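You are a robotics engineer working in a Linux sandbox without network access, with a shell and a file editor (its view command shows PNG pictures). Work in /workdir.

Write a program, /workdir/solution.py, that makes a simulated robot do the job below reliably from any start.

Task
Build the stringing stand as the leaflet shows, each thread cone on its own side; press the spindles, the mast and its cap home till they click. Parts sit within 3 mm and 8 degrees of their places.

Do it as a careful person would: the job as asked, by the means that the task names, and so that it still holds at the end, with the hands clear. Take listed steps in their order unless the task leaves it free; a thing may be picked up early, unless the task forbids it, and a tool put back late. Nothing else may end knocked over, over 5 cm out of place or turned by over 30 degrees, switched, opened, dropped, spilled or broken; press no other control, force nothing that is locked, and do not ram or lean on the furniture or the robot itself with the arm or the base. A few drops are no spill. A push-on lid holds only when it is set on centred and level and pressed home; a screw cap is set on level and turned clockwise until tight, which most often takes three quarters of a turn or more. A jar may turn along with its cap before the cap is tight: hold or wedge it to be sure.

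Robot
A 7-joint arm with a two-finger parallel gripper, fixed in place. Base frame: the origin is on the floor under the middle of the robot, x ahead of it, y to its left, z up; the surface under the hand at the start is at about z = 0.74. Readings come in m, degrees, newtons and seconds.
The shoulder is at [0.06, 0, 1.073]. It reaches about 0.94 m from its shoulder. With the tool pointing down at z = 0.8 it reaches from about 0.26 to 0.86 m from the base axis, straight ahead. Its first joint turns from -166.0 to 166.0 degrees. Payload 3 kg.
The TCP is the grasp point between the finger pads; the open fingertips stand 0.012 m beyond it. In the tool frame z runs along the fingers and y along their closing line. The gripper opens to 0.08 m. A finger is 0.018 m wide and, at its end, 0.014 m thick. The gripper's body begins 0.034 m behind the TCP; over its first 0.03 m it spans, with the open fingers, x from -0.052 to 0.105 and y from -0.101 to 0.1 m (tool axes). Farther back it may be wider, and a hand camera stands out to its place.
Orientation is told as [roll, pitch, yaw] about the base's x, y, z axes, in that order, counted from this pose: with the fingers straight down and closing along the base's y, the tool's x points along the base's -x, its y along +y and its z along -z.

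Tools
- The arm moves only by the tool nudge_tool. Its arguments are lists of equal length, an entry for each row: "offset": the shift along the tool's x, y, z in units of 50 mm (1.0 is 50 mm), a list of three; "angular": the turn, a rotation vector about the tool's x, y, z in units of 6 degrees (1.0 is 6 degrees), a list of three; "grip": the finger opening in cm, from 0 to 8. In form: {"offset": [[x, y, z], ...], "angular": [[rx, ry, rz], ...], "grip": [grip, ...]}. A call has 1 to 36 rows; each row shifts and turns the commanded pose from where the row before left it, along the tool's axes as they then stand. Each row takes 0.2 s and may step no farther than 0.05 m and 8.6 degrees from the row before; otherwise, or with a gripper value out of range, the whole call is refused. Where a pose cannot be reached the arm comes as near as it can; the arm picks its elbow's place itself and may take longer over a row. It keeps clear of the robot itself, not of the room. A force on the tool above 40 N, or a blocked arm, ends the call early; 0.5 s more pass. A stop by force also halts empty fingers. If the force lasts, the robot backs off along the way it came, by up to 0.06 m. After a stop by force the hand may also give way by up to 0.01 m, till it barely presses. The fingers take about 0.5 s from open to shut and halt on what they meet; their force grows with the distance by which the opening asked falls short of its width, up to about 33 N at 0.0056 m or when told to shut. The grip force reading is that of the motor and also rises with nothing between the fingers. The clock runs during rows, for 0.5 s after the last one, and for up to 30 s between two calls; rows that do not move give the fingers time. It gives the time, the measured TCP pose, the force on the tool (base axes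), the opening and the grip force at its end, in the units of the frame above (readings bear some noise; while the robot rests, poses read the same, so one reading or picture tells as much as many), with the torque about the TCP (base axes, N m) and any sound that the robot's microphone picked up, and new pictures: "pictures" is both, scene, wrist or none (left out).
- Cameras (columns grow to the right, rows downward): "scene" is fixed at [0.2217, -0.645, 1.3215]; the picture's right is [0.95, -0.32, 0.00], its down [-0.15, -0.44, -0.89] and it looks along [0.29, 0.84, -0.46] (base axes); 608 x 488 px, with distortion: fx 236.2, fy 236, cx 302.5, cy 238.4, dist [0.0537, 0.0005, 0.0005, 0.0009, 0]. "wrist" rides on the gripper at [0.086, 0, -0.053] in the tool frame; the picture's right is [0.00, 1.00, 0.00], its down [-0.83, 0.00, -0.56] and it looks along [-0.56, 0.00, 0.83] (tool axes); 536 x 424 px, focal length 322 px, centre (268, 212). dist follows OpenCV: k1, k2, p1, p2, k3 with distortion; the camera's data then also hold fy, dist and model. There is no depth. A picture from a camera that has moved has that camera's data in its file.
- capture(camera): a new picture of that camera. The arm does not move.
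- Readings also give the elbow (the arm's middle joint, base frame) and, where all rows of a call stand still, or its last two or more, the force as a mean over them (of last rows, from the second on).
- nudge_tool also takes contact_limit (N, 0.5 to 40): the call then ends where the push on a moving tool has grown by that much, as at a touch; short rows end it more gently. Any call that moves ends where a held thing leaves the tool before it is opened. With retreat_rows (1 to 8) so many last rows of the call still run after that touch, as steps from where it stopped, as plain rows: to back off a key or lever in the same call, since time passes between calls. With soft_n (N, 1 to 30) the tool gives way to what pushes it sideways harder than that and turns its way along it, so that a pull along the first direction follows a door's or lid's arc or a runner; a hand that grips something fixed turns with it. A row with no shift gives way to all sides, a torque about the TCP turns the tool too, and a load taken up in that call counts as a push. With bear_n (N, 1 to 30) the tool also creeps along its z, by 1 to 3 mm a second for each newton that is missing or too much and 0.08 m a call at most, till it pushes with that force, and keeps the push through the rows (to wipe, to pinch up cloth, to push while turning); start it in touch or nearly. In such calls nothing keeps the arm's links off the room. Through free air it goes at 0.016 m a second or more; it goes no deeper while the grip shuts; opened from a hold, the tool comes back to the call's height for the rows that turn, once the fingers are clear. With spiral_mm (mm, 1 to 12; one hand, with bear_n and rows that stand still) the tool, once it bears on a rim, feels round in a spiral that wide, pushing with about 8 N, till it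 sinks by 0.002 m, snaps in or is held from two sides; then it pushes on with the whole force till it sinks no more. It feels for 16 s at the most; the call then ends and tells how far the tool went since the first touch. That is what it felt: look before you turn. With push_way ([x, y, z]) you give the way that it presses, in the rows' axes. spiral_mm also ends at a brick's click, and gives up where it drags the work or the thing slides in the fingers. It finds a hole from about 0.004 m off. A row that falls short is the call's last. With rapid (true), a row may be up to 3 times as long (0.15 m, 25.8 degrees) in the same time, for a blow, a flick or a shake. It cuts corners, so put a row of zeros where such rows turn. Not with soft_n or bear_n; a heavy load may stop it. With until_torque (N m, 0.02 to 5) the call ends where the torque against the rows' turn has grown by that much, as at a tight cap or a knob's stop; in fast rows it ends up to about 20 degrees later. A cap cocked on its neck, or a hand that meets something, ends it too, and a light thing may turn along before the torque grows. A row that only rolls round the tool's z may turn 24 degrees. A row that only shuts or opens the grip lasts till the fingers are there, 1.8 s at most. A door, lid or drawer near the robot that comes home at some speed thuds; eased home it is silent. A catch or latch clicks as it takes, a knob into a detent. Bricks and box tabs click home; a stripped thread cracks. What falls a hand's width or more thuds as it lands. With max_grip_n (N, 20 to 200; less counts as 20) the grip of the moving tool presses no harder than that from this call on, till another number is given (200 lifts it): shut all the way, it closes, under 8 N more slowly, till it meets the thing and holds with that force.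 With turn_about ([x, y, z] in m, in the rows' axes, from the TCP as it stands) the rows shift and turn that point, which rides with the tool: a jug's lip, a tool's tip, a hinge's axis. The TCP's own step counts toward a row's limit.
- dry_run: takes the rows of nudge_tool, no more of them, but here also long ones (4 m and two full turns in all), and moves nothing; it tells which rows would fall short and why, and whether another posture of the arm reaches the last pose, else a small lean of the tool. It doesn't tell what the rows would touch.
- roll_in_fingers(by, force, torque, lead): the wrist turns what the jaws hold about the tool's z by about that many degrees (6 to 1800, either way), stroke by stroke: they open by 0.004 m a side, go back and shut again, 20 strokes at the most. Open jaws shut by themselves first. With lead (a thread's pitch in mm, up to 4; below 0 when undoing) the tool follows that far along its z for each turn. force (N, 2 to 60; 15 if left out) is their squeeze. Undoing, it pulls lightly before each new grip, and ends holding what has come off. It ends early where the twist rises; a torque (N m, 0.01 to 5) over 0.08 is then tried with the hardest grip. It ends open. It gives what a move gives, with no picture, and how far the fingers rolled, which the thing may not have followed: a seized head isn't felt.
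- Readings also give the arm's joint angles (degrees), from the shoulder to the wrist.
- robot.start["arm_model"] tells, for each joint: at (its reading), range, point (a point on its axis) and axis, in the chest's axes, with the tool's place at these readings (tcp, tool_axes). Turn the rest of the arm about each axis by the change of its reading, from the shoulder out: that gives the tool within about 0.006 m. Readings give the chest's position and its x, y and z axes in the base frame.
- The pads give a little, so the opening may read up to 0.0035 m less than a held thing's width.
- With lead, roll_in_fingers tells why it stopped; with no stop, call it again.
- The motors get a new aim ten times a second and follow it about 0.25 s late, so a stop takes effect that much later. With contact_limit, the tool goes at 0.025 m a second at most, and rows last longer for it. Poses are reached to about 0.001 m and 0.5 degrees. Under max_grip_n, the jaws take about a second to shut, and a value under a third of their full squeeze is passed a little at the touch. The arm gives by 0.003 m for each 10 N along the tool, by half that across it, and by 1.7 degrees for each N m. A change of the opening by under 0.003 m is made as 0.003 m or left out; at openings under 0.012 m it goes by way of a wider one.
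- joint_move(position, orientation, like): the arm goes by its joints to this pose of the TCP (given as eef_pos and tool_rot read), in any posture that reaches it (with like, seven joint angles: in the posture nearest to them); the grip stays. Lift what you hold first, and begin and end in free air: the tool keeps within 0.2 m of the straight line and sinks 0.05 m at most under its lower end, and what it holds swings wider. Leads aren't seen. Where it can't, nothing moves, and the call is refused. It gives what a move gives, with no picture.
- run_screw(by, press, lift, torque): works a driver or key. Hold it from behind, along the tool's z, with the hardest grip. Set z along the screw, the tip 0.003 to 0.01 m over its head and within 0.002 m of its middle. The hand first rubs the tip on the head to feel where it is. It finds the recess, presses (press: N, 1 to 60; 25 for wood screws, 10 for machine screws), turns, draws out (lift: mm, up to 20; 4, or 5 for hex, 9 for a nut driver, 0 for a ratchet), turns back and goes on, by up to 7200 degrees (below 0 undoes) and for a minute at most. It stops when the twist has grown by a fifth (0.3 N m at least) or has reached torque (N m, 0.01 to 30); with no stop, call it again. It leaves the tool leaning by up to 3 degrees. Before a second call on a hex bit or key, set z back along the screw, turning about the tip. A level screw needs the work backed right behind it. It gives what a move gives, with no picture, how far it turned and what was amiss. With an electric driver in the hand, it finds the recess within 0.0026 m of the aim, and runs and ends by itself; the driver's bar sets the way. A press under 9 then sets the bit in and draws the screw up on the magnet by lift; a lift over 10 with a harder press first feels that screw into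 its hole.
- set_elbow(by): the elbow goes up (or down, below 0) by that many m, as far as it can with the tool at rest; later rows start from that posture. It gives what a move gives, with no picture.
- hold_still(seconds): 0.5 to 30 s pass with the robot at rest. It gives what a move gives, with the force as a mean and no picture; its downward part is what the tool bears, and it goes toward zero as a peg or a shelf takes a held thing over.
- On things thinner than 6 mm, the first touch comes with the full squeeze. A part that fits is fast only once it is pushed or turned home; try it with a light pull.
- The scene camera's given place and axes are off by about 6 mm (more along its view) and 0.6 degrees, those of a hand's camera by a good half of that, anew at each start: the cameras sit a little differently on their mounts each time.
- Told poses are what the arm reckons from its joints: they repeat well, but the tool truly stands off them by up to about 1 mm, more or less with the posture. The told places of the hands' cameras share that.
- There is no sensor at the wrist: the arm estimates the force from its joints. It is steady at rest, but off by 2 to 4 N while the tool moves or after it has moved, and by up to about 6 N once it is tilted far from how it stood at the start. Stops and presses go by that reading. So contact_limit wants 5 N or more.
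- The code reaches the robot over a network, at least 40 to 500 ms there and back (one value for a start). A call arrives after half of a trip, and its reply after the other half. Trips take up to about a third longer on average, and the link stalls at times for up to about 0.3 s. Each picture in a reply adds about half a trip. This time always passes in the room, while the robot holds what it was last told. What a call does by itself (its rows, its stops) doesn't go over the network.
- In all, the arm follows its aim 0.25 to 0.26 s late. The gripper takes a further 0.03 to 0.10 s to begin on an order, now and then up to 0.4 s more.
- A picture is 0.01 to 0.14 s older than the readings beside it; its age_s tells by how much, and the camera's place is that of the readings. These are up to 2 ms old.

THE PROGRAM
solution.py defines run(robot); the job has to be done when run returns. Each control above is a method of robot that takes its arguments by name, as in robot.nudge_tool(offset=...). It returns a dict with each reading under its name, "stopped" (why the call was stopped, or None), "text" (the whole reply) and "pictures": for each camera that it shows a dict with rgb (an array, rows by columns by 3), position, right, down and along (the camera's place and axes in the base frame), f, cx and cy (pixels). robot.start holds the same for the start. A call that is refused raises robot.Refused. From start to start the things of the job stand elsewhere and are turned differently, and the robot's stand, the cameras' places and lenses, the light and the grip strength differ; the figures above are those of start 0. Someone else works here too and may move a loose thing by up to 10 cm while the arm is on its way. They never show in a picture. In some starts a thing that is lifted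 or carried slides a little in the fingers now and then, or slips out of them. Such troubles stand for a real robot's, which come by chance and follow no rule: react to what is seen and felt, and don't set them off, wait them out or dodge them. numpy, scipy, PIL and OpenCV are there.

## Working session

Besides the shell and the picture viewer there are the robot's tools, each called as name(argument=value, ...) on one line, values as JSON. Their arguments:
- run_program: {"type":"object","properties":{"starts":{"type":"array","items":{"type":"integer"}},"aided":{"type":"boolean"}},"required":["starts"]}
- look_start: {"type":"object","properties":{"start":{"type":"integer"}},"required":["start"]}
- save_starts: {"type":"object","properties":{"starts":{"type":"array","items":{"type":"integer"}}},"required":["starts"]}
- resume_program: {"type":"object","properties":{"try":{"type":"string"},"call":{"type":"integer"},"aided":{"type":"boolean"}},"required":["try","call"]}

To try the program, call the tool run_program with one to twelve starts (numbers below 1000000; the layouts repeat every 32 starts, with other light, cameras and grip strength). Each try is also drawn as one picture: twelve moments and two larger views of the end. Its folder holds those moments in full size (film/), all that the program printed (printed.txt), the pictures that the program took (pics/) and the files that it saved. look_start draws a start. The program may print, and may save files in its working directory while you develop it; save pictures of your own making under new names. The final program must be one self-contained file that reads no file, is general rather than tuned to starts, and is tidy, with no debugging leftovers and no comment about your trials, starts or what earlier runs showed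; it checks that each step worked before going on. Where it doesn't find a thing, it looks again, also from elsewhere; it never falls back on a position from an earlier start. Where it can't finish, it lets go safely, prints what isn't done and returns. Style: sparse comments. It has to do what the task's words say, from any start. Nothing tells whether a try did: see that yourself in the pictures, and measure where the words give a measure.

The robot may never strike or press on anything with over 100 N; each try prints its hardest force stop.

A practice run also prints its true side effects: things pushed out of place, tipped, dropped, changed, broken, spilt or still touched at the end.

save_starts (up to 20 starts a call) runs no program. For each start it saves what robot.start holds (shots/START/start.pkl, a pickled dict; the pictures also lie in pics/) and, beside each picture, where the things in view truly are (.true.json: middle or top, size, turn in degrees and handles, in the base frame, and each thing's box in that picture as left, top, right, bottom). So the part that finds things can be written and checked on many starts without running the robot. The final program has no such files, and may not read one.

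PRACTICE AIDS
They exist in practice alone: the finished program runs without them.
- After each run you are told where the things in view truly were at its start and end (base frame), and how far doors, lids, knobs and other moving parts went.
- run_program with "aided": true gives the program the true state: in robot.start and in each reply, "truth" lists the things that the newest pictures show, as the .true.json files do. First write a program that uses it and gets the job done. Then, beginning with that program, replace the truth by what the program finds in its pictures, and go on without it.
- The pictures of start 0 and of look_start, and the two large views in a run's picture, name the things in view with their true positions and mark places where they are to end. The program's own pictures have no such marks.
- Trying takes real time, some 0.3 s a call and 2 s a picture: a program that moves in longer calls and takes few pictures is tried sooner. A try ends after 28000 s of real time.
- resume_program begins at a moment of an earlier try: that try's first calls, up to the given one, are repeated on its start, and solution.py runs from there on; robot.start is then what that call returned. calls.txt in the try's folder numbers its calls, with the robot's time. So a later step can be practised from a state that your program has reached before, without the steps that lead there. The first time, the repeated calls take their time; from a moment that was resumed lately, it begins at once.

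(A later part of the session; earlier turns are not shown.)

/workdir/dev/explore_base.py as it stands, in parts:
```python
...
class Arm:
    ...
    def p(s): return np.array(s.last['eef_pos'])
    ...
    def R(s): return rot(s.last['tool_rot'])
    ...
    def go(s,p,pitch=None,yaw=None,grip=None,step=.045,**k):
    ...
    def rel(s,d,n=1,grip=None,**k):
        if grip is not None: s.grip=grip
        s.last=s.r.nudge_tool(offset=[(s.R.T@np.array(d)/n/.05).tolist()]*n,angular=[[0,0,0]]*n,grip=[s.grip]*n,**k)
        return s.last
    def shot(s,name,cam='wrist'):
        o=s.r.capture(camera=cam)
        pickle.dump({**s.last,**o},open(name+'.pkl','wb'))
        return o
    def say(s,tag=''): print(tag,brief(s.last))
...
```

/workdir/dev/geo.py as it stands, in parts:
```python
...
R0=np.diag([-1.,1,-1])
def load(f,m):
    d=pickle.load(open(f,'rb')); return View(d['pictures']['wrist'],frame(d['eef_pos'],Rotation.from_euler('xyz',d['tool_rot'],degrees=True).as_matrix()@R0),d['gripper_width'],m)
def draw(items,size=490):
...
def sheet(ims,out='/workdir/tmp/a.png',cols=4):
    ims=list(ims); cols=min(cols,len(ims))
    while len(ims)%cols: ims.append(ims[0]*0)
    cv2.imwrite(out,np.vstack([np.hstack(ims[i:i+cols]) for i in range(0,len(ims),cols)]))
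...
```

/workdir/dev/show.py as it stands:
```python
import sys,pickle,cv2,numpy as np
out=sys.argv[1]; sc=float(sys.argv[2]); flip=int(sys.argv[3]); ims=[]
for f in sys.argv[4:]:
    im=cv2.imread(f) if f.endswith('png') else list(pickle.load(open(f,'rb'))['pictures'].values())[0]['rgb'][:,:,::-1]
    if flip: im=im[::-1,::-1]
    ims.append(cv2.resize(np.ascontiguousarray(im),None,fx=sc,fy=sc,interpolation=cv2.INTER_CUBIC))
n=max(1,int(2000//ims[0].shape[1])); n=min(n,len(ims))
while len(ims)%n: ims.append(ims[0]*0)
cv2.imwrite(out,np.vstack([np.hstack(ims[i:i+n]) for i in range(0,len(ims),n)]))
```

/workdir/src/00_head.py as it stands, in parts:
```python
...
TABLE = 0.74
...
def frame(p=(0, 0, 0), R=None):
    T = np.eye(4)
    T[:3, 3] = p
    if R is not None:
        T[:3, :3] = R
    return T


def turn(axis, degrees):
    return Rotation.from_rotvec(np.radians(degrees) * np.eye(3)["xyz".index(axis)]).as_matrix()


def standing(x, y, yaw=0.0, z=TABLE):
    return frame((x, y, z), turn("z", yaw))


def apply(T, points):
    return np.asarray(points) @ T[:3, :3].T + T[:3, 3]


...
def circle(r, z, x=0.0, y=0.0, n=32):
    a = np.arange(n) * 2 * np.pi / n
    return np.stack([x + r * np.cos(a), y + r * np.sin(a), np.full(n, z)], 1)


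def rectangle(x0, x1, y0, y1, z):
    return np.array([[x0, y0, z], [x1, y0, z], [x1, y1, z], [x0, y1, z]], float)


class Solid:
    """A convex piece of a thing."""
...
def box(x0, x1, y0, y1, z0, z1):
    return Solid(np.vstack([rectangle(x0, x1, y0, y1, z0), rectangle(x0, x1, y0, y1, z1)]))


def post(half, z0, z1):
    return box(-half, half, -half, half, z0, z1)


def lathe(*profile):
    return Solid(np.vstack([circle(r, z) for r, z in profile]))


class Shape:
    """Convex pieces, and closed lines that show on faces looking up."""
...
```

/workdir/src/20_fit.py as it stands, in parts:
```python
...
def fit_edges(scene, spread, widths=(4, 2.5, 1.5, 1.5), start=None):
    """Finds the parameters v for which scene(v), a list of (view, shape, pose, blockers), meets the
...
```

```bash
cd /workdir; sed -e "s/'stops so far: 1, the hardest at 40 N'//; s/ r\[[^]]*\]//; s/ T\[[^]]*\]//; s/st=None//" runs/008_start22/printed.txt | cut -c1-125 | head -78 | awk 'NR<=14 || NR%2==0 || /shut|lift|heard|stopped/'; python3 dev/show.py tmp/a.png 0.93 1 runs/008_start22/{sp1,sa1,sa2,sa4,sb3,c2,c4,m1,m3,m5,a2,k2}.pkl
```

```text
open t81.5 p[0.4675, -0.1236, 0.8298] F[-0.4, -0.6, 1.0] w0.0405 ff0.0  ['mean force: [-0.33, -0.56, 1.04]', ]
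sp shut t94.2 p[0.6704, -0.1538, 0.8325] F[-3.5, -0.8, -1.0] w0.0123 ff25.2  ['mean force: [-3.45, -0.77, -0.87]', ]
sp lift t95.7 p[0.6707, -0.1536, 0.862] F[-1.9, 0.1, -3.2] w0.0123 ff25.3  []
sp down t106.0 p[0.4466, 0.0146, 0.8455] F[-0.6, 0.1, 0.1] w0.0123 ff24.7 st=stopped in row 1: the force on the tool changed 
sp push t106.8 p[0.4468, 0.0146, 0.8455] F[-1.1, -0.1, 2.7] w0.0123 ff24.9  []
sp push t107.6 p[0.447, 0.0146, 0.8458] F[-2.3, -0.1, 8.4] w0.0123 ff25.1  []
sp push t108.4 p[0.4479, 0.0143, 0.8455] F[-2.5, -0.1, 10.6] w0.0123 ff25.1  []
sp push t109.2 p[0.4488, 0.0147, 0.8452] F[-2.4, -1.0, 16.8] w0.0123 ff24.8  []
sp push t110.0 p[0.4488, 0.0147, 0.8452] F[-1.8, -0.9, 18.2] w0.0123 ff24.4  []
sp push t110.8 p[0.4497, 0.0149, 0.8453] F[-1.6, -1.0, 21.1] w0.0123 ff25.0  []
sp push t111.6 p[0.4504, 0.0146, 0.8449] F[-0.9, -0.8, 25.6] w0.0123 ff25.0  []
open t114.9 p[0.4503, 0.0145, 0.8449] F[-1.9, -0.6, -0.6] w0.0405 ff0.0  ['mean force: [-1.92, -0.55, -0.65]', ]
sa shut t125.1 p[0.4053, 0.1457, 0.7543] F[-0.3, 1.2, -0.2] w0.055 ff24.7  ['mean force: [-0.26, 1.2, -0.2]', ]
sa lift t126.6 p[0.4051, 0.1461, 0.7841] F[-0.7, -0.9, -2.9] w0.055 ff25.0  []
sa down t137.8 p[0.4666, -0.1239, 0.8546] F[0.2, 0.5, 0.5] w0.055 ff24.9  []
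sa down t139.6 p[0.4664, -0.1237, 0.839] F[0.1, 0.4, 0.3] w0.055 ff25.3  []
sa down t141.5 p[0.4664, -0.1235, 0.823] F[0.0, 1.0, 0.2] w0.055 ff24.9  []
sb shut t155.1 p[0.5889, 0.1616, 0.7542] F[-0.9, 0.3, -0.7] w0.0546 ff24.7  ['mean force: [-0.92, 0.48, -0.71]', ]
sb lift t156.7 p[0.5887, 0.1615, 0.7834] F[-1.1, 0.8, -3.5] w0.0546 ff24.6  []
sb down t165.0 p[0.4458, 0.0146, 0.8632] F[-0.2, 0.1, 1.4] w0.0546 ff24.9  []
sb down t166.8 p[0.4454, 0.0145, 0.847] F[-0.7, 0.2, 1.8] w0.0546 ff25.0  []
sb down t168.7 p[0.4456, 0.0143, 0.8307] F[-1.0, 1.2, 0.6] w0.0546 ff25.2  []
open t171.8 p[0.4456, 0.0145, 0.8227] F[-0.8, 0.6, 0.3] w0.0796 ff0.2  ['mean force: [-0.84, 0.58, 0.37]', ]
c shut t181.9 p[0.6207, 0.0384, 0.8275] F[0.2, 0.3, -0.5] w0.0451 ff24.5  ['mean force: [0.18, 0.33, -0.5]', ]
c lift t183.5 p[0.621, 0.0379, 0.8583] F[-0.7, 1.6, -3.9] w0.0451 ff25.1  []
c down t190.5 p[0.4463, 0.0148, 0.9466] F[0.1, 0.0, 0.5] w0.0451 ff25.2  []
c down t192.7 p[0.4462, 0.0151, 0.9228] F[-0.7, -0.5, -1.4] w0.0451 ff24.9  []
c down t194.8 p[0.4464, 0.0148, 0.8992] F[-0.6, -0.3, 0.0] w0.0451 ff24.9  []
c down t197.0 p[0.4462, 0.015, 0.8742] F[-0.4, 0.9, -0.6] w0.0451 ff25.2  []
c down t198.4 p[0.4466, 0.0149, 0.865] F[-0.9, 0.3, 0.6] w0.0451 ff24.8 st=stopped in row 1: the force on the tool changed by
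open t200.5 p[0.4466, 0.0149, 0.8651] F[-0.5, 0.6, 0.2] w0.0702 ff0.1  ['mean force: [-0.62, 0.55, 0.12]', ]
m shut t210.8 p[0.6851, -0.207, 0.9151] F[-1.5, -0.4, 18.9] w0.0147 ff25.4  ['mean force: [-1.55, -0.39, 18.83]', ]
m lift t212.3 p[0.6826, -0.2071, 0.9345] F[0.5, 0.7, -1.7] w0.0147 ff24.8  []
m down t223.1 p[0.457, -0.0544, 0.9302] F[-0.6, -0.3, 0.4] w0.0147 ff24.2 st=stopped in row 1: the force on the tool changed 
m push t223.9 p[0.4567, -0.0544, 0.93] F[-0.9, 1.0, 2.3] w0.0147 ff24.6  []
m push t225.5 p[0.4573, -0.0541, 0.9301] F[-2.3, 0.5, 10.1] w0.0147 ff25.1  []
m push t227.1 p[0.4575, -0.0545, 0.93] F[-2.6, 1.2, 17.5] w0.0147 ff24.4  []
m push t228.7 p[0.4586, -0.0546, 0.9301] F[-3.1, 1.4, 25.4] w0.0147 ff24.7  []
a shut t244.5 p[0.5585, -0.1867, 0.7534] F[-0.9, -0.7, 1.1] w0.0218 ff24.6  ['mean force: [-0.83, -0.99, 1.97]', ]
a lift t246.0 p[0.5585, -0.1866, 0.783] F[-0.2, -1.4, -3.4] w0.0218 ff25.3  []
a down t254.3 p[0.4568, -0.0544, 0.959] F[-1.0, 0.1, -1.0] w0.0218 ff24.7  []
a down t255.9 p[0.4567, -0.0547, 0.949] F[-0.8, 0.5, 0.0] w0.0218 ff25.1  []
a down t257.5 p[0.4568, -0.0545, 0.9389] F[-0.7, -0.7, 1.3] w0.0218 ff25.1  []
a down t259.1 p[0.457, -0.0546, 0.9296] F[-0.5, -1.4, 1.3] w0.0218 ff24.6  []
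open t262.2 p[0.4568, -0.0545, 0.9242] F[-1.1, -0.3, 1.8] w0.0497 ff0.1  ['mean force: [-1.16, -0.25, 1.77]', ]
k shut t274.2 p[0.6172, -0.3513, 0.7549] F[0.4, 1.8, -0.2] w0.0233 ff25.0  ['mean force: [0.4, 1.92, -0.07]', ]
k lift t275.8 p[0.6174, -0.351, 0.784] F[0.2, -0.7, -1.5] w0.0233 ff24.9  []
k down t285.9 p[0.4566, -0.0542, 0.9592] F[-0.2, -0.1, 0.7] w0.0233 ff25.1  []
k down t287.5 p[0.4563, -0.0544, 0.9529] F[-0.6, 0.8, 1.0] w0.0233 ff25.0  []
k down t289.1 p[0.4566, -0.0544, 0.947] F[-1.3, 0.6, 0.7] w0.0233 ff25.1  []
k down t290.7 p[0.4565, -0.0544, 0.9416] F[-0.4, 1.0, 1.0] w0.0233 ff25.2  []
k push t292.3 p[0.4567, -0.0545, 0.938] F[-0.9, 1.2, 0.9] w0.0233 ff24.9  []
k push t293.9 p[0.4569, -0.0544, 0.9356] F[-0.9, 0.2, 0.9] w0.0233 ff25.2  []
```

View /workdir/tmp/a.png

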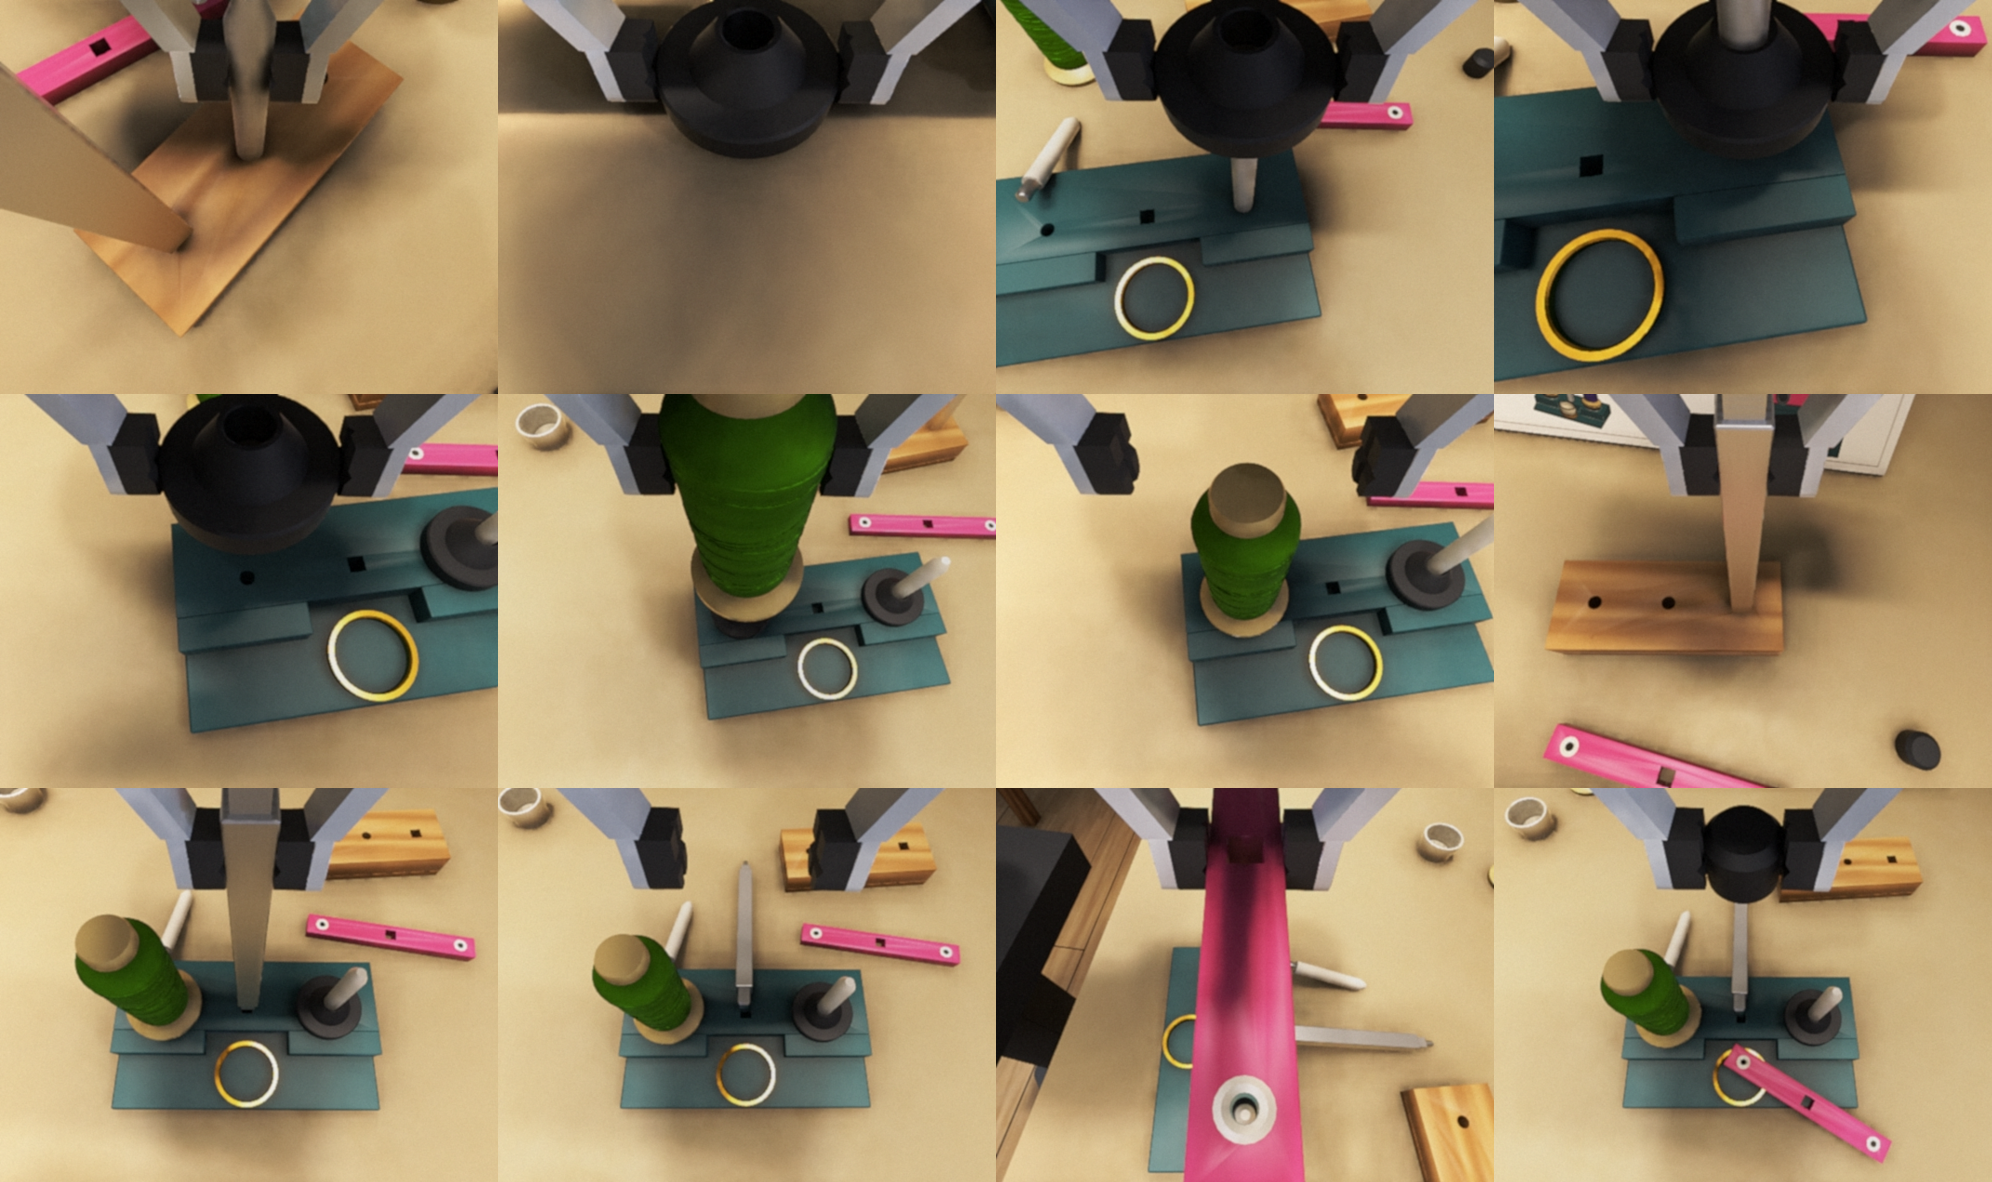

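```bash
cd /workdir; awk '$2>102 && $2<107 || $2>219 && $2<224' runs/008_start22/calls.txt; cat dev/explore_base.py > solution.py; cat >> solution.py <<'E'
def run(robot):
    a=Arm(robot)
    c=a.p.copy(); print(c)
    if c[2]<.9: z0=.8455; c=np.array([.4470,.0146,z0+.003]); yaw=0; pitch=20
    else: z0=.930; c=np.array([.457,-.0544,z0+.003]); yaw=8.3; pitch=15
    for dx,dy in [(x,0) for x in(-2,-1,-.5,0,.5,1,1.5,2,3)]+[(.7,y) for y in(-2,-1.3,-.7,.7,1.3,2)]:
        a.go(c+[dx/1e3,dy/1e3,0],pitch,yaw); a.go(c+[dx/1e3,dy/1e3,0],pitch,yaw); p=a.p; r=a.rpy; a.shot(f'g{dx}_{dy}')
        a.rel([0,0,-.009],3,contact_limit=5); print(dx,dy,((p-c)*1e3).round(1),r,'->',((a.p-c)*1e3).round(1),a.last['tool_rot'],a.last['ft_force'],'IN' if a.p[2]<z0-.003 else '')
        a.rel([0,0,c[2]-a.p[2]],2)
    for dx,dy in((-2,0),(0,2.5),(3.5,-1)):
        a.go(c+[dx/1e3,dy/1e3,0],pitch,yaw); a.rel([0,0,-.005],3,contact_limit=5); a.say('touch')
        a.rel([0,0,0],2,bear_n=8,spiral_mm=5,push_way=(a.R.T@[0,0,-1]).tolist()); a.say('spiral'); a.shot(f'sp{dx}_{dy}')
        a.rel([0,0,c[2]-a.p[2]],4); a.say('out')
E
```

```text
92 104.0 s nudge_tool
93 104.8 s nudge_tool
94 106.0 s nudge_tool
95 106.8 s nudge_tool
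207 219.8 s nudge_tool
208 219.9 s capture
209 220.9 s nudge_tool
210 221.7 s nudge_tool
211 221.8 s capture
212 223.1 s nudge_tool
213 223.9 s nudge_tool
```

resume_program(try="008_start22", call=93)

```text
start 22: the program ran to its end; ended at 215 s after 90 calls; force stops 0; side effects: ss spindle1 is still touched; picture: runs/009_start22/film.png
truly, at the start (base frame, m): stringing stand base middle [0.438, -0.057, 0.753], turned -82.0 degrees; cone seat middle [0.59, 0.162, 0.751], turned 124.0 degrees; lime thread cone middle [0.622, 0.039, 0.798], turned 66.0 degrees; cone seat middle [0.407, 0.147, 0.751], turned 141.0 degrees; violet thread cone middle [0.785, 0.221, 0.798], turned 111.0 degrees; thread guide arm middle [0.56, -0.187, 0.746], turned -91.0 degrees; small bead cup middle [0.686, 0.263, 0.753], turned -77.0 degrees; cone spindle middle [0.659, -0.1, 0.803], turned -76.0 degrees; cone spindle middle [0.672, -0.153, 0.803], turned -76.0 degrees; square mast middle [0.685, -0.207, 0.85], turned -76.0 degrees; mast cap middle [0.619, -0.351, 0.75], turned -142.0 degrees; spindle block middle [0.672, -0.153, 0.754], turned -76.0 degrees; stringing stand leaflet middle [0.929, -0.089, 0.873], turned -84.0 degrees
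truly, at the end (base frame, m): stringing stand base middle [0.438, -0.057, 0.753], turned -82.0 degrees; cone seat middle [0.59, 0.162, 0.751], turned 124.0 degrees; lime thread cone middle [0.622, 0.039, 0.798], turned 66.0 degrees; cone seat middle [0.407, 0.147, 0.751], turned 141.0 degrees; violet thread cone middle [0.785, 0.221, 0.799], turned 111.0 degrees; thread guide arm middle [0.56, -0.187, 0.746], turned -91.0 degrees; small bead cup middle [0.686, 0.263, 0.753], turned -77.0 degrees; cone spindle middle [0.468, -0.123, 0.802], turned 134.0 degrees; cone spindle middle [0.448, 0.016, 0.823], turned 142.0 degrees; spindle block middle [0.672, -0.153, 0.754], turned -76.0 degrees
0] [-0.3, 2.4, 0.9] 
0.7 1.3 [ 1.1  1.4 -0.3] [ 0.3 19.9 -0.2] -> [ 0.5  1.7 -3.2] [0.2, 19.9, -0.2] [-0.7, 1.0, 0.0] 
0.7 2 [ 0.9  1.9 -0.2] [ 0.  20.1  0. ] -> [ 1.1  2.  -3. ] [0.0, 20.1, 0.0] [-1.2, 1.5, 0.0] 
touch t166.6 p[0.4451, 0.0148, 0.8455] r[0.2, 19.4, 0.1] F[0.0, 1.0, 1.4] T[-0.22, -0.01, -0.01] w0.0123 ff24.8 st=stopped in row 3: the force on the tool changed by as much as was asked; the commanded pose now lies on the row's line, as far along as the tool got ['stops so far: 1, the hardest at 40 N', "stopped in row 3: the force on the tool changed by as much as was asked; the commanded pose now lies on the row's line, as far along as the tool got"]
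spiral t183.8 p[0.4426, 0.0193, 0.8441] r[-0.2, 20.0, -0.1] F[-3.5, -2.0, 7.3] T[-0.17, 0.09, -0.01] w0.0123 ff24.9 st=None ['mean force: [-0.12, 0.45, 7.68]', 'the tool went since the first touch: [-0.0027, 0.0043, -0.0013]', 'stops so far: 1, the hardest at 40 N']
out t185.3 p[0.4431, 0.0207, 0.846] r[0.3, 19.8, 0.0] F[-1.3, 0.7, -3.0] T[-0.1, -0.03, -0.11] w0.0123 ff25.0 st=None ['stops so far: 1, the hardest at 40 N']
touch t187.3 p[0.4469, 0.0167, 0.8438] r[-0.2, 20.1, -0.1] F[-0.7, 0.4, 1.4] T[-0.15, -0.14, 0.05] w0.0123 ff25.0 st=None ['stops so far: 1, the hardest at 40 N']
spiral t204.3 p[0.4433, 0.0208, 0.8425] r[-0.4, 20.0, -0.7] F[-1.9, -3.6, 8.1] T[-0.22, 0.23, -0.01] w0.0123 ff25.1 st=None ['mean force: [0.03, -0.21, 7.66]', 'the tool went since the first touch: [-0.004, 0.0039, -0.0014]', 'stops so far: 1, the hardest at 40 N']
out t205.8 p[0.4442, 0.0213, 0.8459] r[-0.1, 19.8, -0.6] F[-1.0, -0.2, -1.8] T[-0.12, 0.0, -0.04] w0.0123 ff25.3 st=None ['stops so far: 1, the hardest at 40 N']
touch t207.8 p[0.4499, 0.0134, 0.8439] r[-0.2, 19.8, -0.1] F[-0.7, -0.3, -0.2] T[-0.07, -0.02, 0.02] w0.0123 ff25.2 st=None ['stops so far: 1, the hardest at 40 N']
spiral t213.2 p[0.45, 0.0161, 0.8284] r[-0.3, 20.5, 0.1] F[-0.4, 0.3, 0.0] T[-0.19, -0.04, 0.01] w0.0123 ff25.0 st=stopped in row 2: it sank and bears again, or is held from two sides; the commanded pose is now the measured one ['mean force: [-0.69, -0.48, 5.11]', 'the tool went since the first touch: [-0.0002, 0.0027, -0.0138]', 'stops so far: 1, the hardest at 40 N', 'stopped in row 2: it sank and bears again, or is held from two sides; the commanded pose is now the measured one']
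out t214.8 p[0.4498, 0.0158, 0.8488] r[-0.3, 20.5, 0.1] F[0.3, 0.1, -2.5] T[-0.1, 0.11, -0.08] w0.0123 ff25.1 st=None ['stops so far: 1, the hardest at 40 N']
```

resume_program(try="008_start22", call=210)

```text
start 22: the program ran to its end; ended at 337 s after 90 calls; force stops 0; side effects: ss mast is still touched; picture: runs/010_start22/film.png
truly, at the start (base frame, m): stringing stand base middle [0.438, -0.057, 0.753], turned -82.0 degrees; cone seat middle [0.59, 0.162, 0.751], turned 124.0 degrees; lime thread cone middle [0.622, 0.039, 0.798], turned 66.0 degrees; cone seat middle [0.407, 0.147, 0.751], turned 141.0 degrees; violet thread cone middle [0.785, 0.221, 0.798], turned 111.0 degrees; thread guide arm middle [0.56, -0.187, 0.746], turned -91.0 degrees; small bead cup middle [0.686, 0.263, 0.753], turned -77.0 degrees; cone spindle middle [0.659, -0.1, 0.803], turned -76.0 degrees; cone spindle middle [0.672, -0.153, 0.803], turned -76.0 degrees; square mast middle [0.685, -0.207, 0.85], turned -76.0 degrees; mast cap middle [0.619, -0.351, 0.75], turned -142.0 degrees; spindle block middle [0.672, -0.153, 0.754], turned -76.0 degrees; stringing stand leaflet middle [0.929, -0.089, 0.873], turned -84.0 degrees
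truly, at the end (base frame, m): stringing stand base middle [0.438, -0.057, 0.753], turned -82.0 degrees; cone seat middle [0.449, 0.015, 0.777], turned 164.0 degrees; lime thread cone middle [0.448, 0.014, 0.835], turned 66.0 degrees; cone seat middle [0.468, -0.123, 0.777], turned 141.0 degrees; violet thread cone middle [0.785, 0.221, 0.799], turned 111.0 degrees; thread guide arm middle [0.56, -0.187, 0.746], turned -91.0 degrees; small bead cup middle [0.686, 0.263, 0.753], turned -77.0 degrees; cone spindle middle [0.468, -0.123, 0.802], turned 134.0 degrees; cone spindle middle [0.535, 0.031, 0.758], turned 82.0 degrees; square mast middle [0.463, -0.05, 0.866], turned -82.0 degrees; mast cap middle [0.619, -0.351, 0.75], turned -142.0 degrees; spindle block middle [0.67, -0.153, 0.754], turned -77.0 degrees
 40 N', "stopped in row 3: the force on the tool changed by as much as was asked; the commanded pose now lies on the row's line, as far along as the tool got"]
spiral t298.6 p[0.462, -0.0556, 0.9144] r[0.5, 16.1, 8.0] F[-0.5, -0.5, 1.3] T[-0.1, 0.09, -0.05] w0.0147 ff25.0 st=stopped in row 2: it sank and bears again, or is held from two sides; the commanded pose is now the measured one ['mean force: [-1.16, 0.34, 6.43]', 'the tool went since the first touch: [0.0063, -0.0007, -0.0157]', 'stops so far: 1, the hardest at 40 N', 'stopped in row 2: it sank and bears again, or is held from two sides; the commanded pose is now the measured one']
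out t300.1 p[0.4613, -0.0555, 0.933] r[0.5, 16.1, 8.0] F[-0.3, -0.4, -2.9] T[-0.07, 0.13, -0.03] w0.0147 ff24.9 st=None ['stops so far: 1, the hardest at 40 N']
touch t302.3 p[0.4577, -0.0525, 0.9302] r[0.3, 15.1, 8.5] F[0.0, 0.5, 0.6] T[-0.1, 0.04, 0.04] w0.0147 ff24.9 st=stopped in row 3: the force on the tool changed by as much as was asked; the commanded pose now lies on the row's line, as far along as the tool got ['stops so far: 1, the hardest at 40 N', "stopped in row 3: the force on the tool changed by as much as was asked; the commanded pose now lies on the row's line, as far along as the tool got"]
spiral t313.8 p[0.4608, -0.0567, 0.9144] r[0.8, 15.3, 8.5] F[-2.2, -0.1, 0.8] T[-0.2, -0.23, -0.05] w0.0147 ff24.7 st=stopped in row 2: it sank and bears again, or is held from two sides; the commanded pose is now the measured one ['mean force: [-1.42, 0.81, 5.75]', 'the tool went since the first touch: [0.0031, -0.0045, -0.0157]', 'stops so far: 1, the hardest at 40 N', 'stopped in row 2: it sank and bears again, or is held from two sides; the commanded pose is now the measured one']
out t315.3 p[0.461, -0.057, 0.9325] r[0.8, 15.2, 8.6] F[-1.8, 0.3, -2.2] T[-0.19, -0.14, 0.0] w0.0147 ff25.3 st=None ['stops so far: 1, the hardest at 40 N']
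touch t317.3 p[0.4605, -0.055, 0.9281] r[0.1, 15.2, 8.3] F[-1.2, -0.2, -0.7] T[-0.04, 0.0, 0.13] w0.0147 ff25.0 st=None ['stops so far: 1, the hardest at 40 N']
spiral t335.5 p[0.4632, -0.0504, 0.9139] r[-0.3, 16.2, 8.2] F[-5.1, -1.6, 5.8] T[-0.48, 0.5, 0.01] w0.0147 ff24.9 st=None ['mean force: [-1.72, 0.31, 6.26]', 'the tool went since the first touch: [0.0021, 0.0046, -0.0002]', 'stops so far: 1, the hardest at 40 N']
out t337.0 p[0.4638, -0.0493, 0.9304] r[0.1, 15.0, 8.2] F[-0.6, -0.3, -2.9] T[-0.02, -0.03, -0.06] w0.0147 ff25.0 st=None ['stops so far: 1, the hardest at 40 N']
```

```bash
cd /workdir; for r in 009 010; do sed -e "s/'stops so far: 1, the hardest at 40 N'//; s/ T\[[^]]*\]//; s/st=None//" runs/${r}_start22/printed.txt | cut -c1-330; done
```

```text
[0.4464 0.0145 0.8502]
-2 0 [-2.1 -0.5 -0.5] [ 0.  20.1  0. ] -> [-1.8 -0.4 -2.9] [0.0, 20.0, 0.0] [1.0, 1.1, 0.7] 
-1 0 [-1.8  0.3 -0.7] [ 0.  20.1  0. ] -> [-1.3  0.5 -2.8] [0.0, 20.0, 0.0] [0.3, -0.2, -0.9] 
-0.5 0 [-1.1  0.  -0.7] [-0.3 19.7 -0.1] -> [-0.3  0.1 -2.8] [-0.3, 19.6, -0.1] [0.1, -0.1, 1.4] 
0 0 [0.3 0.9 0.6] [ 0.  20.1  0. ] -> [ 0.3  0.9 -3.1] [0.0, 20.1, 0.0] [1.5, 0.1, -0.7] 
0.5 0 [ 0.6 -0.4 -0.3] [ 0.  20.1  0. ] -> [ 0.4 -0.2 -2.8] [0.0, 20.1, 0.1] [0.6, 0.2, 0.5] 
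1 0 [2.1 0.4 0.4] [-0.2 19.8 -0.4] -> [ 1.8  0.2 -8.7] [-0.2, 19.8, -0.4] [0.3, -1.4, 0.0] IN
1.5 0 [ 1.2 -0.4  0. ] [ 0.  20.1  0. ] -> [ 1.6 -0.4 -4.2] [0.0, 20.1, 0.0] [0.6, -0.1, -1.9] 
2 0 [ 1.5 -0.3 -0.3] [ 0.  20.1  0. ] -> [ 2.1  0.4 -9.4] [0.0, 20.1, 0.0] [0.6, -0.4, 0.8] IN
3 0 [ 2.7  0.  -0.1] [ 0.  20.1  0. ] -> [ 2.5  0.  -8.7] [0.0, 20.1, 0.0] [0.4, 1.4, 1.3] IN
0.7 -2 [ 1.3 -2.5 -0.8] [ 0.  20.1  0.1] -> [ 1.1 -2.3 -3.1] [0.0, 20.1, 0.1] [0.1, 0.4, 3.3] 
0.7 -1.3 [ 0.8 -1.1  0.1] [ 0.  20.1 -0.5] -> [ 0.3 -0.7 -3.2] [0.0, 20.1, -0.4] [-0.4, 1.8, 1.6] 
0.7 -0.7 [ 0.7 -0.7 -1.1] [ 0.  20.1  0.1] -> [ 0.8 -0.5 -3.1] [0.0, 20.1, 0.1] [-0.1, 2.1, -0.1] 
0.7 0.7 [ 1.   0.5 -0.1] [ 0.  20.1  0. ] -> [ 0.8  0.7 -3.1] [0.0, 20.1, 0.0] [-0.3, 2.4, 0.9] 
0.7 1.3 [ 1.1  1.4 -0.3] [ 0.3 19.9 -0.2] -> [ 0.5  1.7 -3.2] [0.2, 19.9, -0.2] [-0.7, 1.0, 0.0] 
0.7 2 [ 0.9  1.9 -0.2] [ 0.  20.1  0. ] -> [ 1.1  2.  -3. ] [0.0, 20.1, 0.0] [-1.2, 1.5, 0.0] 
touch t166.6 p[0.4451, 0.0148, 0.8455] r[0.2, 19.4, 0.1] F[0.0, 1.0, 1.4] w0.0123 ff24.8 st=stopped in row 3: the force on the tool changed by as much as was asked; the commanded pose now lies on the row's line, as far along as the tool got [, "stopped in row 3: the force on the tool changed by as much as was asked; the commande
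spiral t183.8 p[0.4426, 0.0193, 0.8441] r[-0.2, 20.0, -0.1] F[-3.5, -2.0, 7.3] w0.0123 ff24.9  ['mean force: [-0.12, 0.45, 7.68]', 'the tool went since the first touch: [-0.0027, 0.0043, -0.0013]', ]
out t185.3 p[0.4431, 0.0207, 0.846] r[0.3, 19.8, 0.0] F[-1.3, 0.7, -3.0] w0.0123 ff25.0  []
touch t187.3 p[0.4469, 0.0167, 0.8438] r[-0.2, 20.1, -0.1] F[-0.7, 0.4, 1.4] w0.0123 ff25.0  []
spiral t204.3 p[0.4433, 0.0208, 0.8425] r[-0.4, 20.0, -0.7] F[-1.9, -3.6, 8.1] w0.0123 ff25.1  ['mean force: [0.03, -0.21, 7.66]', 'the tool went since the first touch: [-0.004, 0.0039, -0.0014]', ]
out t205.8 p[0.4442, 0.0213, 0.8459] r[-0.1, 19.8, -0.6] F[-1.0, -0.2, -1.8] w0.0123 ff25.3  []
touch t207.8 p[0.4499, 0.0134, 0.8439] r[-0.2, 19.8, -0.1] F[-0.7, -0.3, -0.2] w0.0123 ff25.2  []
spiral t213.2 p[0.45, 0.0161, 0.8284] r[-0.3, 20.5, 0.1] F[-0.4, 0.3, 0.0] w0.0123 ff25.0 st=stopped in row 2: it sank and bears again, or is held from two sides; the commanded pose is now the measured one ['mean force: [-0.69, -0.48, 5.11]', 'the tool went since the first touch: [-0.0002, 0.0027, -0.0138]', , 'stopped in row 2:
out t214.8 p[0.4498, 0.0158, 0.8488] r[-0.3, 20.5, 0.1] F[0.3, 0.1, -2.5] w0.0123 ff25.1  []
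[ 0.4569 -0.0539  0.9301]
-2 0 [-1.6  0.2 -0.5] [ 0.  15.   8.4] -> [-1.6  0.2 -3. ] [0.0, 15.0, 8.4] [-0.9, 0.1, 0.3] 
-1 0 [-0.6  0.5 -0.2] [ 0.  15.   8.4] -> [-0.7  0.3 -2.8] [0.0, 15.0, 8.4] [0.1, 0.2, 0.3] 
-0.5 0 [-0.1 -1.  -0.6] [ 0.  15.   7.9] -> [-0.1 -0.8 -2.9] [0.0, 15.0, 7.9] [0.4, 0.9, 0.4] 
0 0 [-0.1  0.1  0.4] [ 0.  15.   8.4] -> [-0.1  0.  -3.1] [0.0, 15.0, 8.4] [0.6, 1.0, 0.5] 
0.5 0 [ 0.5 -0.9 -0.4] [ 0.  15.   7.9] -> [ 0.1 -0.9 -3. ] [0.0, 15.0, 7.9] [0.5, 1.5, 1.4] 
1 0 [0.6 0.  0.1] [ 0.  15.   8.4] -> [ 0.6  0.  -2.9] [0.0, 15.0, 8.4] [0.1, 1.0, 0.4] 
1.5 0 [ 1.6 -0.5  0.2] [ 0.  15.   8.4] -> [ 1.8 -0.3 -9.1] [0.0, 14.9, 8.4] [0.7, 0.5, -0.2] IN
2 0 [ 1.4 -0.8 -0.7] [ 0.  14.9  8.4] -> [ 1.7 -0.6 -9.2] [0.0, 14.9, 8.4] [-0.4, -0.8, -0.3] IN
3 0 [2.9 0.1 0.5] [ 0.  14.9  8.4] -> [ 3.4  0.5 -9. ] [-0.1, 15.1, 8.4] [-0.8, -0.9, 0.0] IN
0.7 -2 [ 0.8 -2.2  0.1] [ 0.  14.9  8.4] -> [ 0.8 -2.4 -2.8] [0.0, 14.9, 8.4] [-0.1, -0.3, 0.8] 
0.7 -1.3 [ 0.3 -1.7 -0.3] [ 0.  14.9  8.4] -> [ 0.2 -1.6 -3. ] [0.0, 14.9, 8.4] [-1.2, -0.5, 0.6] 
0.7 -0.7 [-0.2 -0.2 -0.5] [-0.4 15.2  7.8] -> [ 0.3 -0.4 -2.9] [-0.4, 15.3, 7.8] [-0.9, -0.3, 1.2] 
0.7 0.7 [0.7 0.7 0.7] [ 0.  14.9  8.4] -> [ 0.5  0.5 -2.8] [0.0, 14.9, 8.4] [-0.7, 0.4, 1.3] 
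0.7 1.3 [ 0.9  1.4 -0.1] [ 0.  14.9  7.9] -> [ 0.7  0.5 -3. ] [0.0, 14.9, 7.9] [0.5, -0.2, 1.4] 
0.7 2 [0.9 1.9 0.2] [ 0.  14.9  8.4] -> [ 1.2  1.7 -2.8] [0.0, 14.9, 8.4] [0.4, 0.0, 2.5] 
touch t284.1 p[0.4553, -0.055, 0.9302] r[-0.1, 15.6, 7.9] F[0.4, 0.3, 1.3] w0.0147 ff25.4 st=stopped in row 3: the force on the tool changed by as much as was asked; the commanded pose now lies on the row's line, as far along as the tool got [, "stopped in row 3: the force on the tool changed by as much as was asked; the command
spiral t298.6 p[0.462, -0.0556, 0.9144] r[0.5, 16.1, 8.0] F[-0.5, -0.5, 1.3] w0.0147 ff25.0 st=stopped in row 2: it sank and bears again, or is held from two sides; the commanded pose is now the measured one ['mean force: [-1.16, 0.34, 6.43]', 'the tool went since the first touch: [0.0063, -0.0007, -0.0157]', , 'stopped in row 2
out t300.1 p[0.4613, -0.0555, 0.933] r[0.5, 16.1, 8.0] F[-0.3, -0.4, -2.9] w0.0147 ff24.9  []
touch t302.3 p[0.4577, -0.0525, 0.9302] r[0.3, 15.1, 8.5] F[0.0, 0.5, 0.6] w0.0147 ff24.9 st=stopped in row 3: the force on the tool changed by as much as was asked; the commanded pose now lies on the row's line, as far along as the tool got [, "stopped in row 3: the force on the tool changed by as much as was asked; the command
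spiral t313.8 p[0.4608, -0.0567, 0.9144] r[0.8, 15.3, 8.5] F[-2.2, -0.1, 0.8] w0.0147 ff24.7 st=stopped in row 2: it sank and bears again, or is held from two sides; the commanded pose is now the measured one ['mean force: [-1.42, 0.81, 5.75]', 'the tool went since the first touch: [0.0031, -0.0045, -0.0157]', , 'stopped in row 
out t315.3 p[0.461, -0.057, 0.9325] r[0.8, 15.2, 8.6] F[-1.8, 0.3, -2.2] w0.0147 ff25.3  []
touch t317.3 p[0.4605, -0.055, 0.9281] r[0.1, 15.2, 8.3] F[-1.2, -0.2, -0.7] w0.0147 ff25.0  []
spiral t335.5 p[0.4632, -0.0504, 0.9139] r[-0.3, 16.2, 8.2] F[-5.1, -1.6, 5.8] w0.0147 ff24.9  ['mean force: [-1.72, 0.31, 6.26]', 'the tool went since the first touch: [0.0021, 0.0046, -0.0002]', ]
out t337.0 p[0.4638, -0.0493, 0.9304] r[0.1, 15.0, 8.2] F[-0.6, -0.3, -2.9] w0.0147 ff25.0  []
```

```bash
cd /workdir; cat > src/10_shapes.py <<'E'


# ---------------------------------------------------------------- the parts, each with its foot at the origin

DECK, SOCKET_X, SOCKET_Y, RING_Y = 0.026, 0.07, 0.02, -0.035
SHAPES = {
    "base": Shape([box(-0.115, 0.115, -0.065, 0, 0, 0.006), box(-0.115, 0.115, 0, 0.065, 0, DECK),
                   box(-0.115, -0.036, -0.02, 0.001, 0, DECK), box(0.036, 0.115, -0.02, 0.001, 0, DECK)],
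                  [circle(0.0046, DECK, side * SOCKET_X, SOCKET_Y, 16) for side in (-1, 1)]
                  + [rectangle(-0.005, 0.005, SOCKET_Y - 0.005, SOCKET_Y + 0.005, DECK),
                     circle(0.0274, 0.0147, 0, RING_Y), circle(0.0234, 0.0147, 0, RING_Y)]),
    "block": Shape([box(-0.085, 0.085, -0.035, 0.035, 0, 0.028)], [rectangle(-0.085, 0.085, -0.035, 0.035, 0.028)]),
    "spindle": Shape([lathe((0.003, 0), (0.0042, 0.002), (0.0042, 0.015)),
                      lathe((0.0065, 0.015), (0.0065, 0.093), (0.0031, 0.1012))], [circle(0.0031, 0.1012, n=12)]),
    "mast": Shape([post(0.0046, 0, 0.017), post(0.0074, 0.017, 0.178), post(0.0048, 0.178, 0.188),
                   lathe((0.0033, 0.188), (0.0033, 0.197), (0.0027, 0.199))]),
    "seat": Shape([lathe((0.028, 0), (0.028, 0.0096)), lathe((0.018, 0.0096), (0.0104, 0.022))],
                  [circle(0.028, 0.0096), circle(0.0074, 0.022, n=16)]),
    "cone": Shape([lathe((0.031, 0), (0.031, 0.002), (0.0215, 0.0135)),
                   lathe((0.0225, 0.0145), (0.0228, 0.0985), (0.0146, 0.1095)),
                   lathe((0.0142, 0.1095), (0.0134, 0.117))], [circle(0.0134, 0.117)]),
    "arm": Shape([box(-0.085, 0.085, -0.0109, 0.0109, 0, 0.0118)],
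                 [rectangle(-0.0052, 0.0052, -0.0052, 0.0052, 0.0118)]
                 + [circle(r, 0.0123, side * SOCKET_X, n=16) for side in (-1, 1) for r in (0.0064, 0.0025)]),
    "cap": Shape([lathe((0.012, 0), (0.012, 0.0157), (0.0093, 0.0187))], [circle(0.0093, 0.0187)]),
    "cup": Shape([lathe((0.0215, 0), (0.023, 0.012)), lathe((0.025, 0.012), (0.0262, 0.026))],
                 [circle(0.0262, 0.026), circle(0.023, 0.026)]),
}


def finger(side):
    pad = [(-0.001, 0.013), (0.015, 0.013), (-0.001, -0.012), (0.018, -0.012)]
    stem = [(0.002, -0.008), (0.019, -0.008), (0.004, -0.04), (0.03, -0.04)]
    return Shape([Solid(np.array([[x, side * y, z] for x in (-half, half) for y, z in piece]))
                  for half, piece in ((0.0105, pad), (0.012, stem))])


FINGERS = {side: finger(side) for side in (-1, 1)}
E
cd dev; cat > t_rel.py <<'E'
from geo import *
exec(open('/workdir/src/10_shapes.py').read())
import glob,os
m=np.load('/workdir/tmp/m22.npy')
ims=[]
for run,kind,pitch,h,hole in(('009','spindle',20,.079,-.07),('010','mast',15,.164,0)):
  for dx,dy in [(x,0) for x in(-2,-1,-.5,0,.5,1,1.5,2,3)]+[(.7,y) for y in(-2,-1.3,-.7,.7,1.3,2)]:
    w=load(f'/workdir/runs/{run}_start22/g{dx}_{dy}.pkl',m)
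    v,s=fit_edges(lambda v:[(w,SHAPES['base'],standing(.4369+v[0],-.0575+v[1],-81.7+v[2],TABLE+v[3]),[])],[.003,.003,1,.001],(5,3,2,1.5))
    B=standing(.4369+v[0],-.0575+v[1],-81.7+v[2],TABLE+v[3])
    G=frame((0,0,0),(turn('y',pitch)@R0).T)@frame((0,0,-h))
    def T(u): return w.tool@frame(u[:3],Rotation.from_rotvec(u[3:],degrees=True).as_matrix())@G
    u,s2=fit_edges(lambda u:[(w,SHAPES[kind],T(u),[])],[.001,.0007,.0007,1,2,1],(5,3,2,1.5,1.5))
    e=T(u)[:3,3]-apply(B,[hole,.02,.026])
    print(kind,dx,dy,'base',(v*[1e3,1e3,1,1e3]).round(1),round(s,2),'hand',(u*[1e3,1e3,1e3,1,1,1]).round(1),round(s2,2),'tip-hole',(e*1e3).round(2),'need tcp',((w.tool[:2,3]-e[:2])*1e3).round(1))
    if (dx,dy) in((-2,0),(2,0)): ims+=draw([(w,SHAPES[kind],T(u),[])])
sheet(ims)
E
python3 t_rel.py
```

```text
spindle -2 0 base [-0.4 -0.3  0.   0.6] 0.61 hand [ 2.  -0.2  0.7  0.2  0.2  0.1] 0.64 tip-hole [-3.74 -0.85  2.41] need tcp [448.6  14.9]
spindle -1 0 base [-0.2 -0.3  0.1  0.8] 0.61 hand [ 1.7 -0.1  0.3  0.3  0.2  0.1] 0.62 tip-hole [-3.28  0.03  2.31] need tcp [448.5  14.9]
spindle -0.5 0 base [-0.6 -0.2  0.1  0.5] 0.61 hand [ 2.1 -0.2  0.8  0.2  0.1  0.1] 0.64 tip-hole [-1.96 -0.8   2.19] need tcp [447.9  15.4]
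spindle 0 0 base [-0.3 -0.6  0.1  0.4] 0.61 hand [ 2.3 -0.5  0.9  0.2  0.4  0.1] 0.63 tip-hole [-1.93  0.59  3.62] need tcp [449.2  14.9]
spindle 0.5 0 base [-0.5 -0.4  0.1  0.5] 0.61 hand [ 2.2 -0.   0.7  0.2  0.6  0.1] 0.63 tip-hole [-1.6  -0.49  2.7 ] need tcp [449.2  14.7]
spindle 1 0 base [-0.6 -0.5  0.1  0.7] 0.62 hand [ 2.  -0.6  0.9  0.1  1.1  0.1] 0.62 tip-hole [-0.23 -0.18  3.12] need tcp [449.3  15.2]
spindle 1.5 0 base [-0.4 -0.3  0.1  0.5] 0.62 hand [ 2.  -0.3  0.7  0.1  0.6  0.1] 0.62 tip-hole [-1.   -0.68  3.08] need tcp [449.2  14.9]
spindle 2 0 base [-0.4 -0.3  0.1  0.5] 0.62 hand [ 1.9 -0.2  0.7 -0.   0.5  0. ] 0.64 tip-hole [-0.48 -0.29  2.73] need tcp [449.   14.6]
spindle 3 0 base [-0.3 -0.3  0.1  0.7] 0.62 hand [ 1.9 -0.3  0.6 -0.   0.6  0.1] 0.63 tip-hole [ 0.64 -0.04  2.79] need tcp [449.1  14.6]
spindle 0.7 -2 base [-0.4 -0.3  0.1  0.5] 0.61 hand [ 1.9 -0.1  0.6  0.1  0.7 -0.2] 0.62 tip-hole [-0.87 -2.38  2.27] need tcp [449.2  14.5]
spindle 0.7 -1.3 base [-0.6 -0.4  0.1  0.5] 0.62 hand [ 2.  -0.2  0.8 -0.   0.7  0.1] 0.62 tip-hole [-1.37 -1.    3.03] need tcp [449.2  14.5]
spindle 0.7 -0.7 base [-0.5 -0.5  0.1  0.7] 0.61 hand [ 1.8 -0.2  0.6  0.1  1.4 -0.2] 0.58 tip-hole [-2.2  -0.55  1.78] need tcp [449.9  14.4]
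spindle 0.7 0.7 base [-0.5 -0.3  0.1  0.6] 0.61 hand [ 1.9 -0.2  0.7  0.1  1.3 -0.2] 0.6 tip-hole [-1.98  0.5   2.86] need tcp [450.   14.6]
spindle 0.7 1.3 base [-0.3 -0.4  0.1  0.7] 0.61 hand [ 1.9 -0.3  0.5  0.1  1.4  0.1] 0.62 tip-hole [-1.73  1.64  2.74] need tcp [449.8  14.4]
spindle 0.7 2 base [-0.6 -0.4  0.1  0.4] 0.61 hand [ 2.  -0.2  0.8  0.1  1.7 -0.2] 0.6 tip-hole [-2.52  1.94  2.85] need tcp [450.4  14.6]
mast -2 0 base [-0.3 -0.2 -0.1  0.2] 0.53 hand [ 0.4 -0.1  0.2  0.1  0.8 -0.1] 0.54 tip-hole [-3.65 -0.01  2.21] need tcp [459.1 -54.2]
mast -1 0 base [-0.3 -0.1 -0.1  0.1] 0.53 hand [ 0.3 -0.1  0.4 -0.   0.8  0.1] 0.54 tip-hole [-2.52  0.37  2.32] need tcp [458.9 -54.3]
mast -0.5 0 base [-0.2 -0.2 -0.   0.3] 0.54 hand [ 0.5 -0.2  0.3  0.1  0.8 -0.1] 0.56 tip-hole [-2.49 -1.29  1.92] need tcp [459.4 -54.1]
mast 0 0 base [-0.5 -0.1 -0.   0. ] 0.53 hand [ 0.5 -0.1  0.4  0.1  0.9 -0.1] 0.56 tip-hole [-2.37 -0.25  3.14] need tcp [459.3 -54.1]
mast 0.5 0 base [-0.7 -0.1 -0.   0.4] 0.53 hand [ 0.7 -0.1  0.3  0.   1.  -0.1] 0.55 tip-hole [-1.99 -1.2   2.19] need tcp [459.5 -54.1]
mast 1 0 base [-0.3 -0.2 -0.   0. ] 0.54 hand [ 0.4 -0.1  0.3  0.   0.9 -0.1] 0.55 tip-hole [-1.69 -0.14  2.87] need tcp [459.3 -54.3]
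mast 1.5 0 base [-0.3 -0.2 -0.   0.2] 0.55 hand [ 0.6  0.   0.3  0.   0.8 -0.1] 0.55 tip-hole [-0.64 -0.51  2.86] need tcp [459.2 -54.4]
mast 2 0 base [-0.4 -0.4 -0.   0.3] 0.53 hand [ 0.4 -0.   0.3  0.   0.6 -0. ] 0.54 tip-hole [ 0.2  -0.56  1.81] need tcp [458.2 -54.6]
mast 3 0 base [-0.4 -0.3 -0.   0.4] 0.55 hand [ 0.5 -0.2  0.3  0.   0.7 -0.1] 0.54 tip-hole [1.49 0.07 2.95] need tcp [458.4 -54.4]
mast 0.7 -2 base [-0.5 -0.1 -0.   0. ] 0.53 hand [ 0.5  0.   0.4  0.1  1.  -0.2] 0.55 tip-hole [-1.64 -2.35  2.86] need tcp [459.4 -54.3]
mast 0.7 -1.3 base [-0.5 -0.2 -0.  -0. ] 0.53 hand [ 0.5 -0.1  0.3  0.   1.  -0.2] 0.54 tip-hole [-1.92 -1.82  2.55] need tcp [459.2 -54.3]
mast 0.7 -0.7 base [-0.3 -0.3 -0.   0.4] 0.53 hand [ 0.5 -0.2  0.1  0.1  0.8 -0.1] 0.56 tip-hole [-2.55 -1.5   2.12] need tcp [459.3 -53.1]
mast 0.7 0.7 base [-0.4 -0.2 -0.   0.3] 0.54 hand [ 0.4 -0.2  0.4  0.1  0.9 -0.2] 0.55 tip-hole [-1.44  0.4   3.15] need tcp [459.1 -54.1]
mast 0.7 1.3 base [-0.7 -0.2 -0.   0.1] 0.53 hand [ 0.6 -0.1  0.4  0.1  1.  -0.1] 0.57 tip-hole [-1.15  1.21  2.56] need tcp [459.1 -54.2]
mast 0.7 2 base [-0.4 -0.1 -0.1  0.2] 0.53 hand [ 0.4  0.1  0.3  0.1  1.  -0.1] 0.56 tip-hole [-1.41  1.73  2.81] need tcp [459.3 -54.2]
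```

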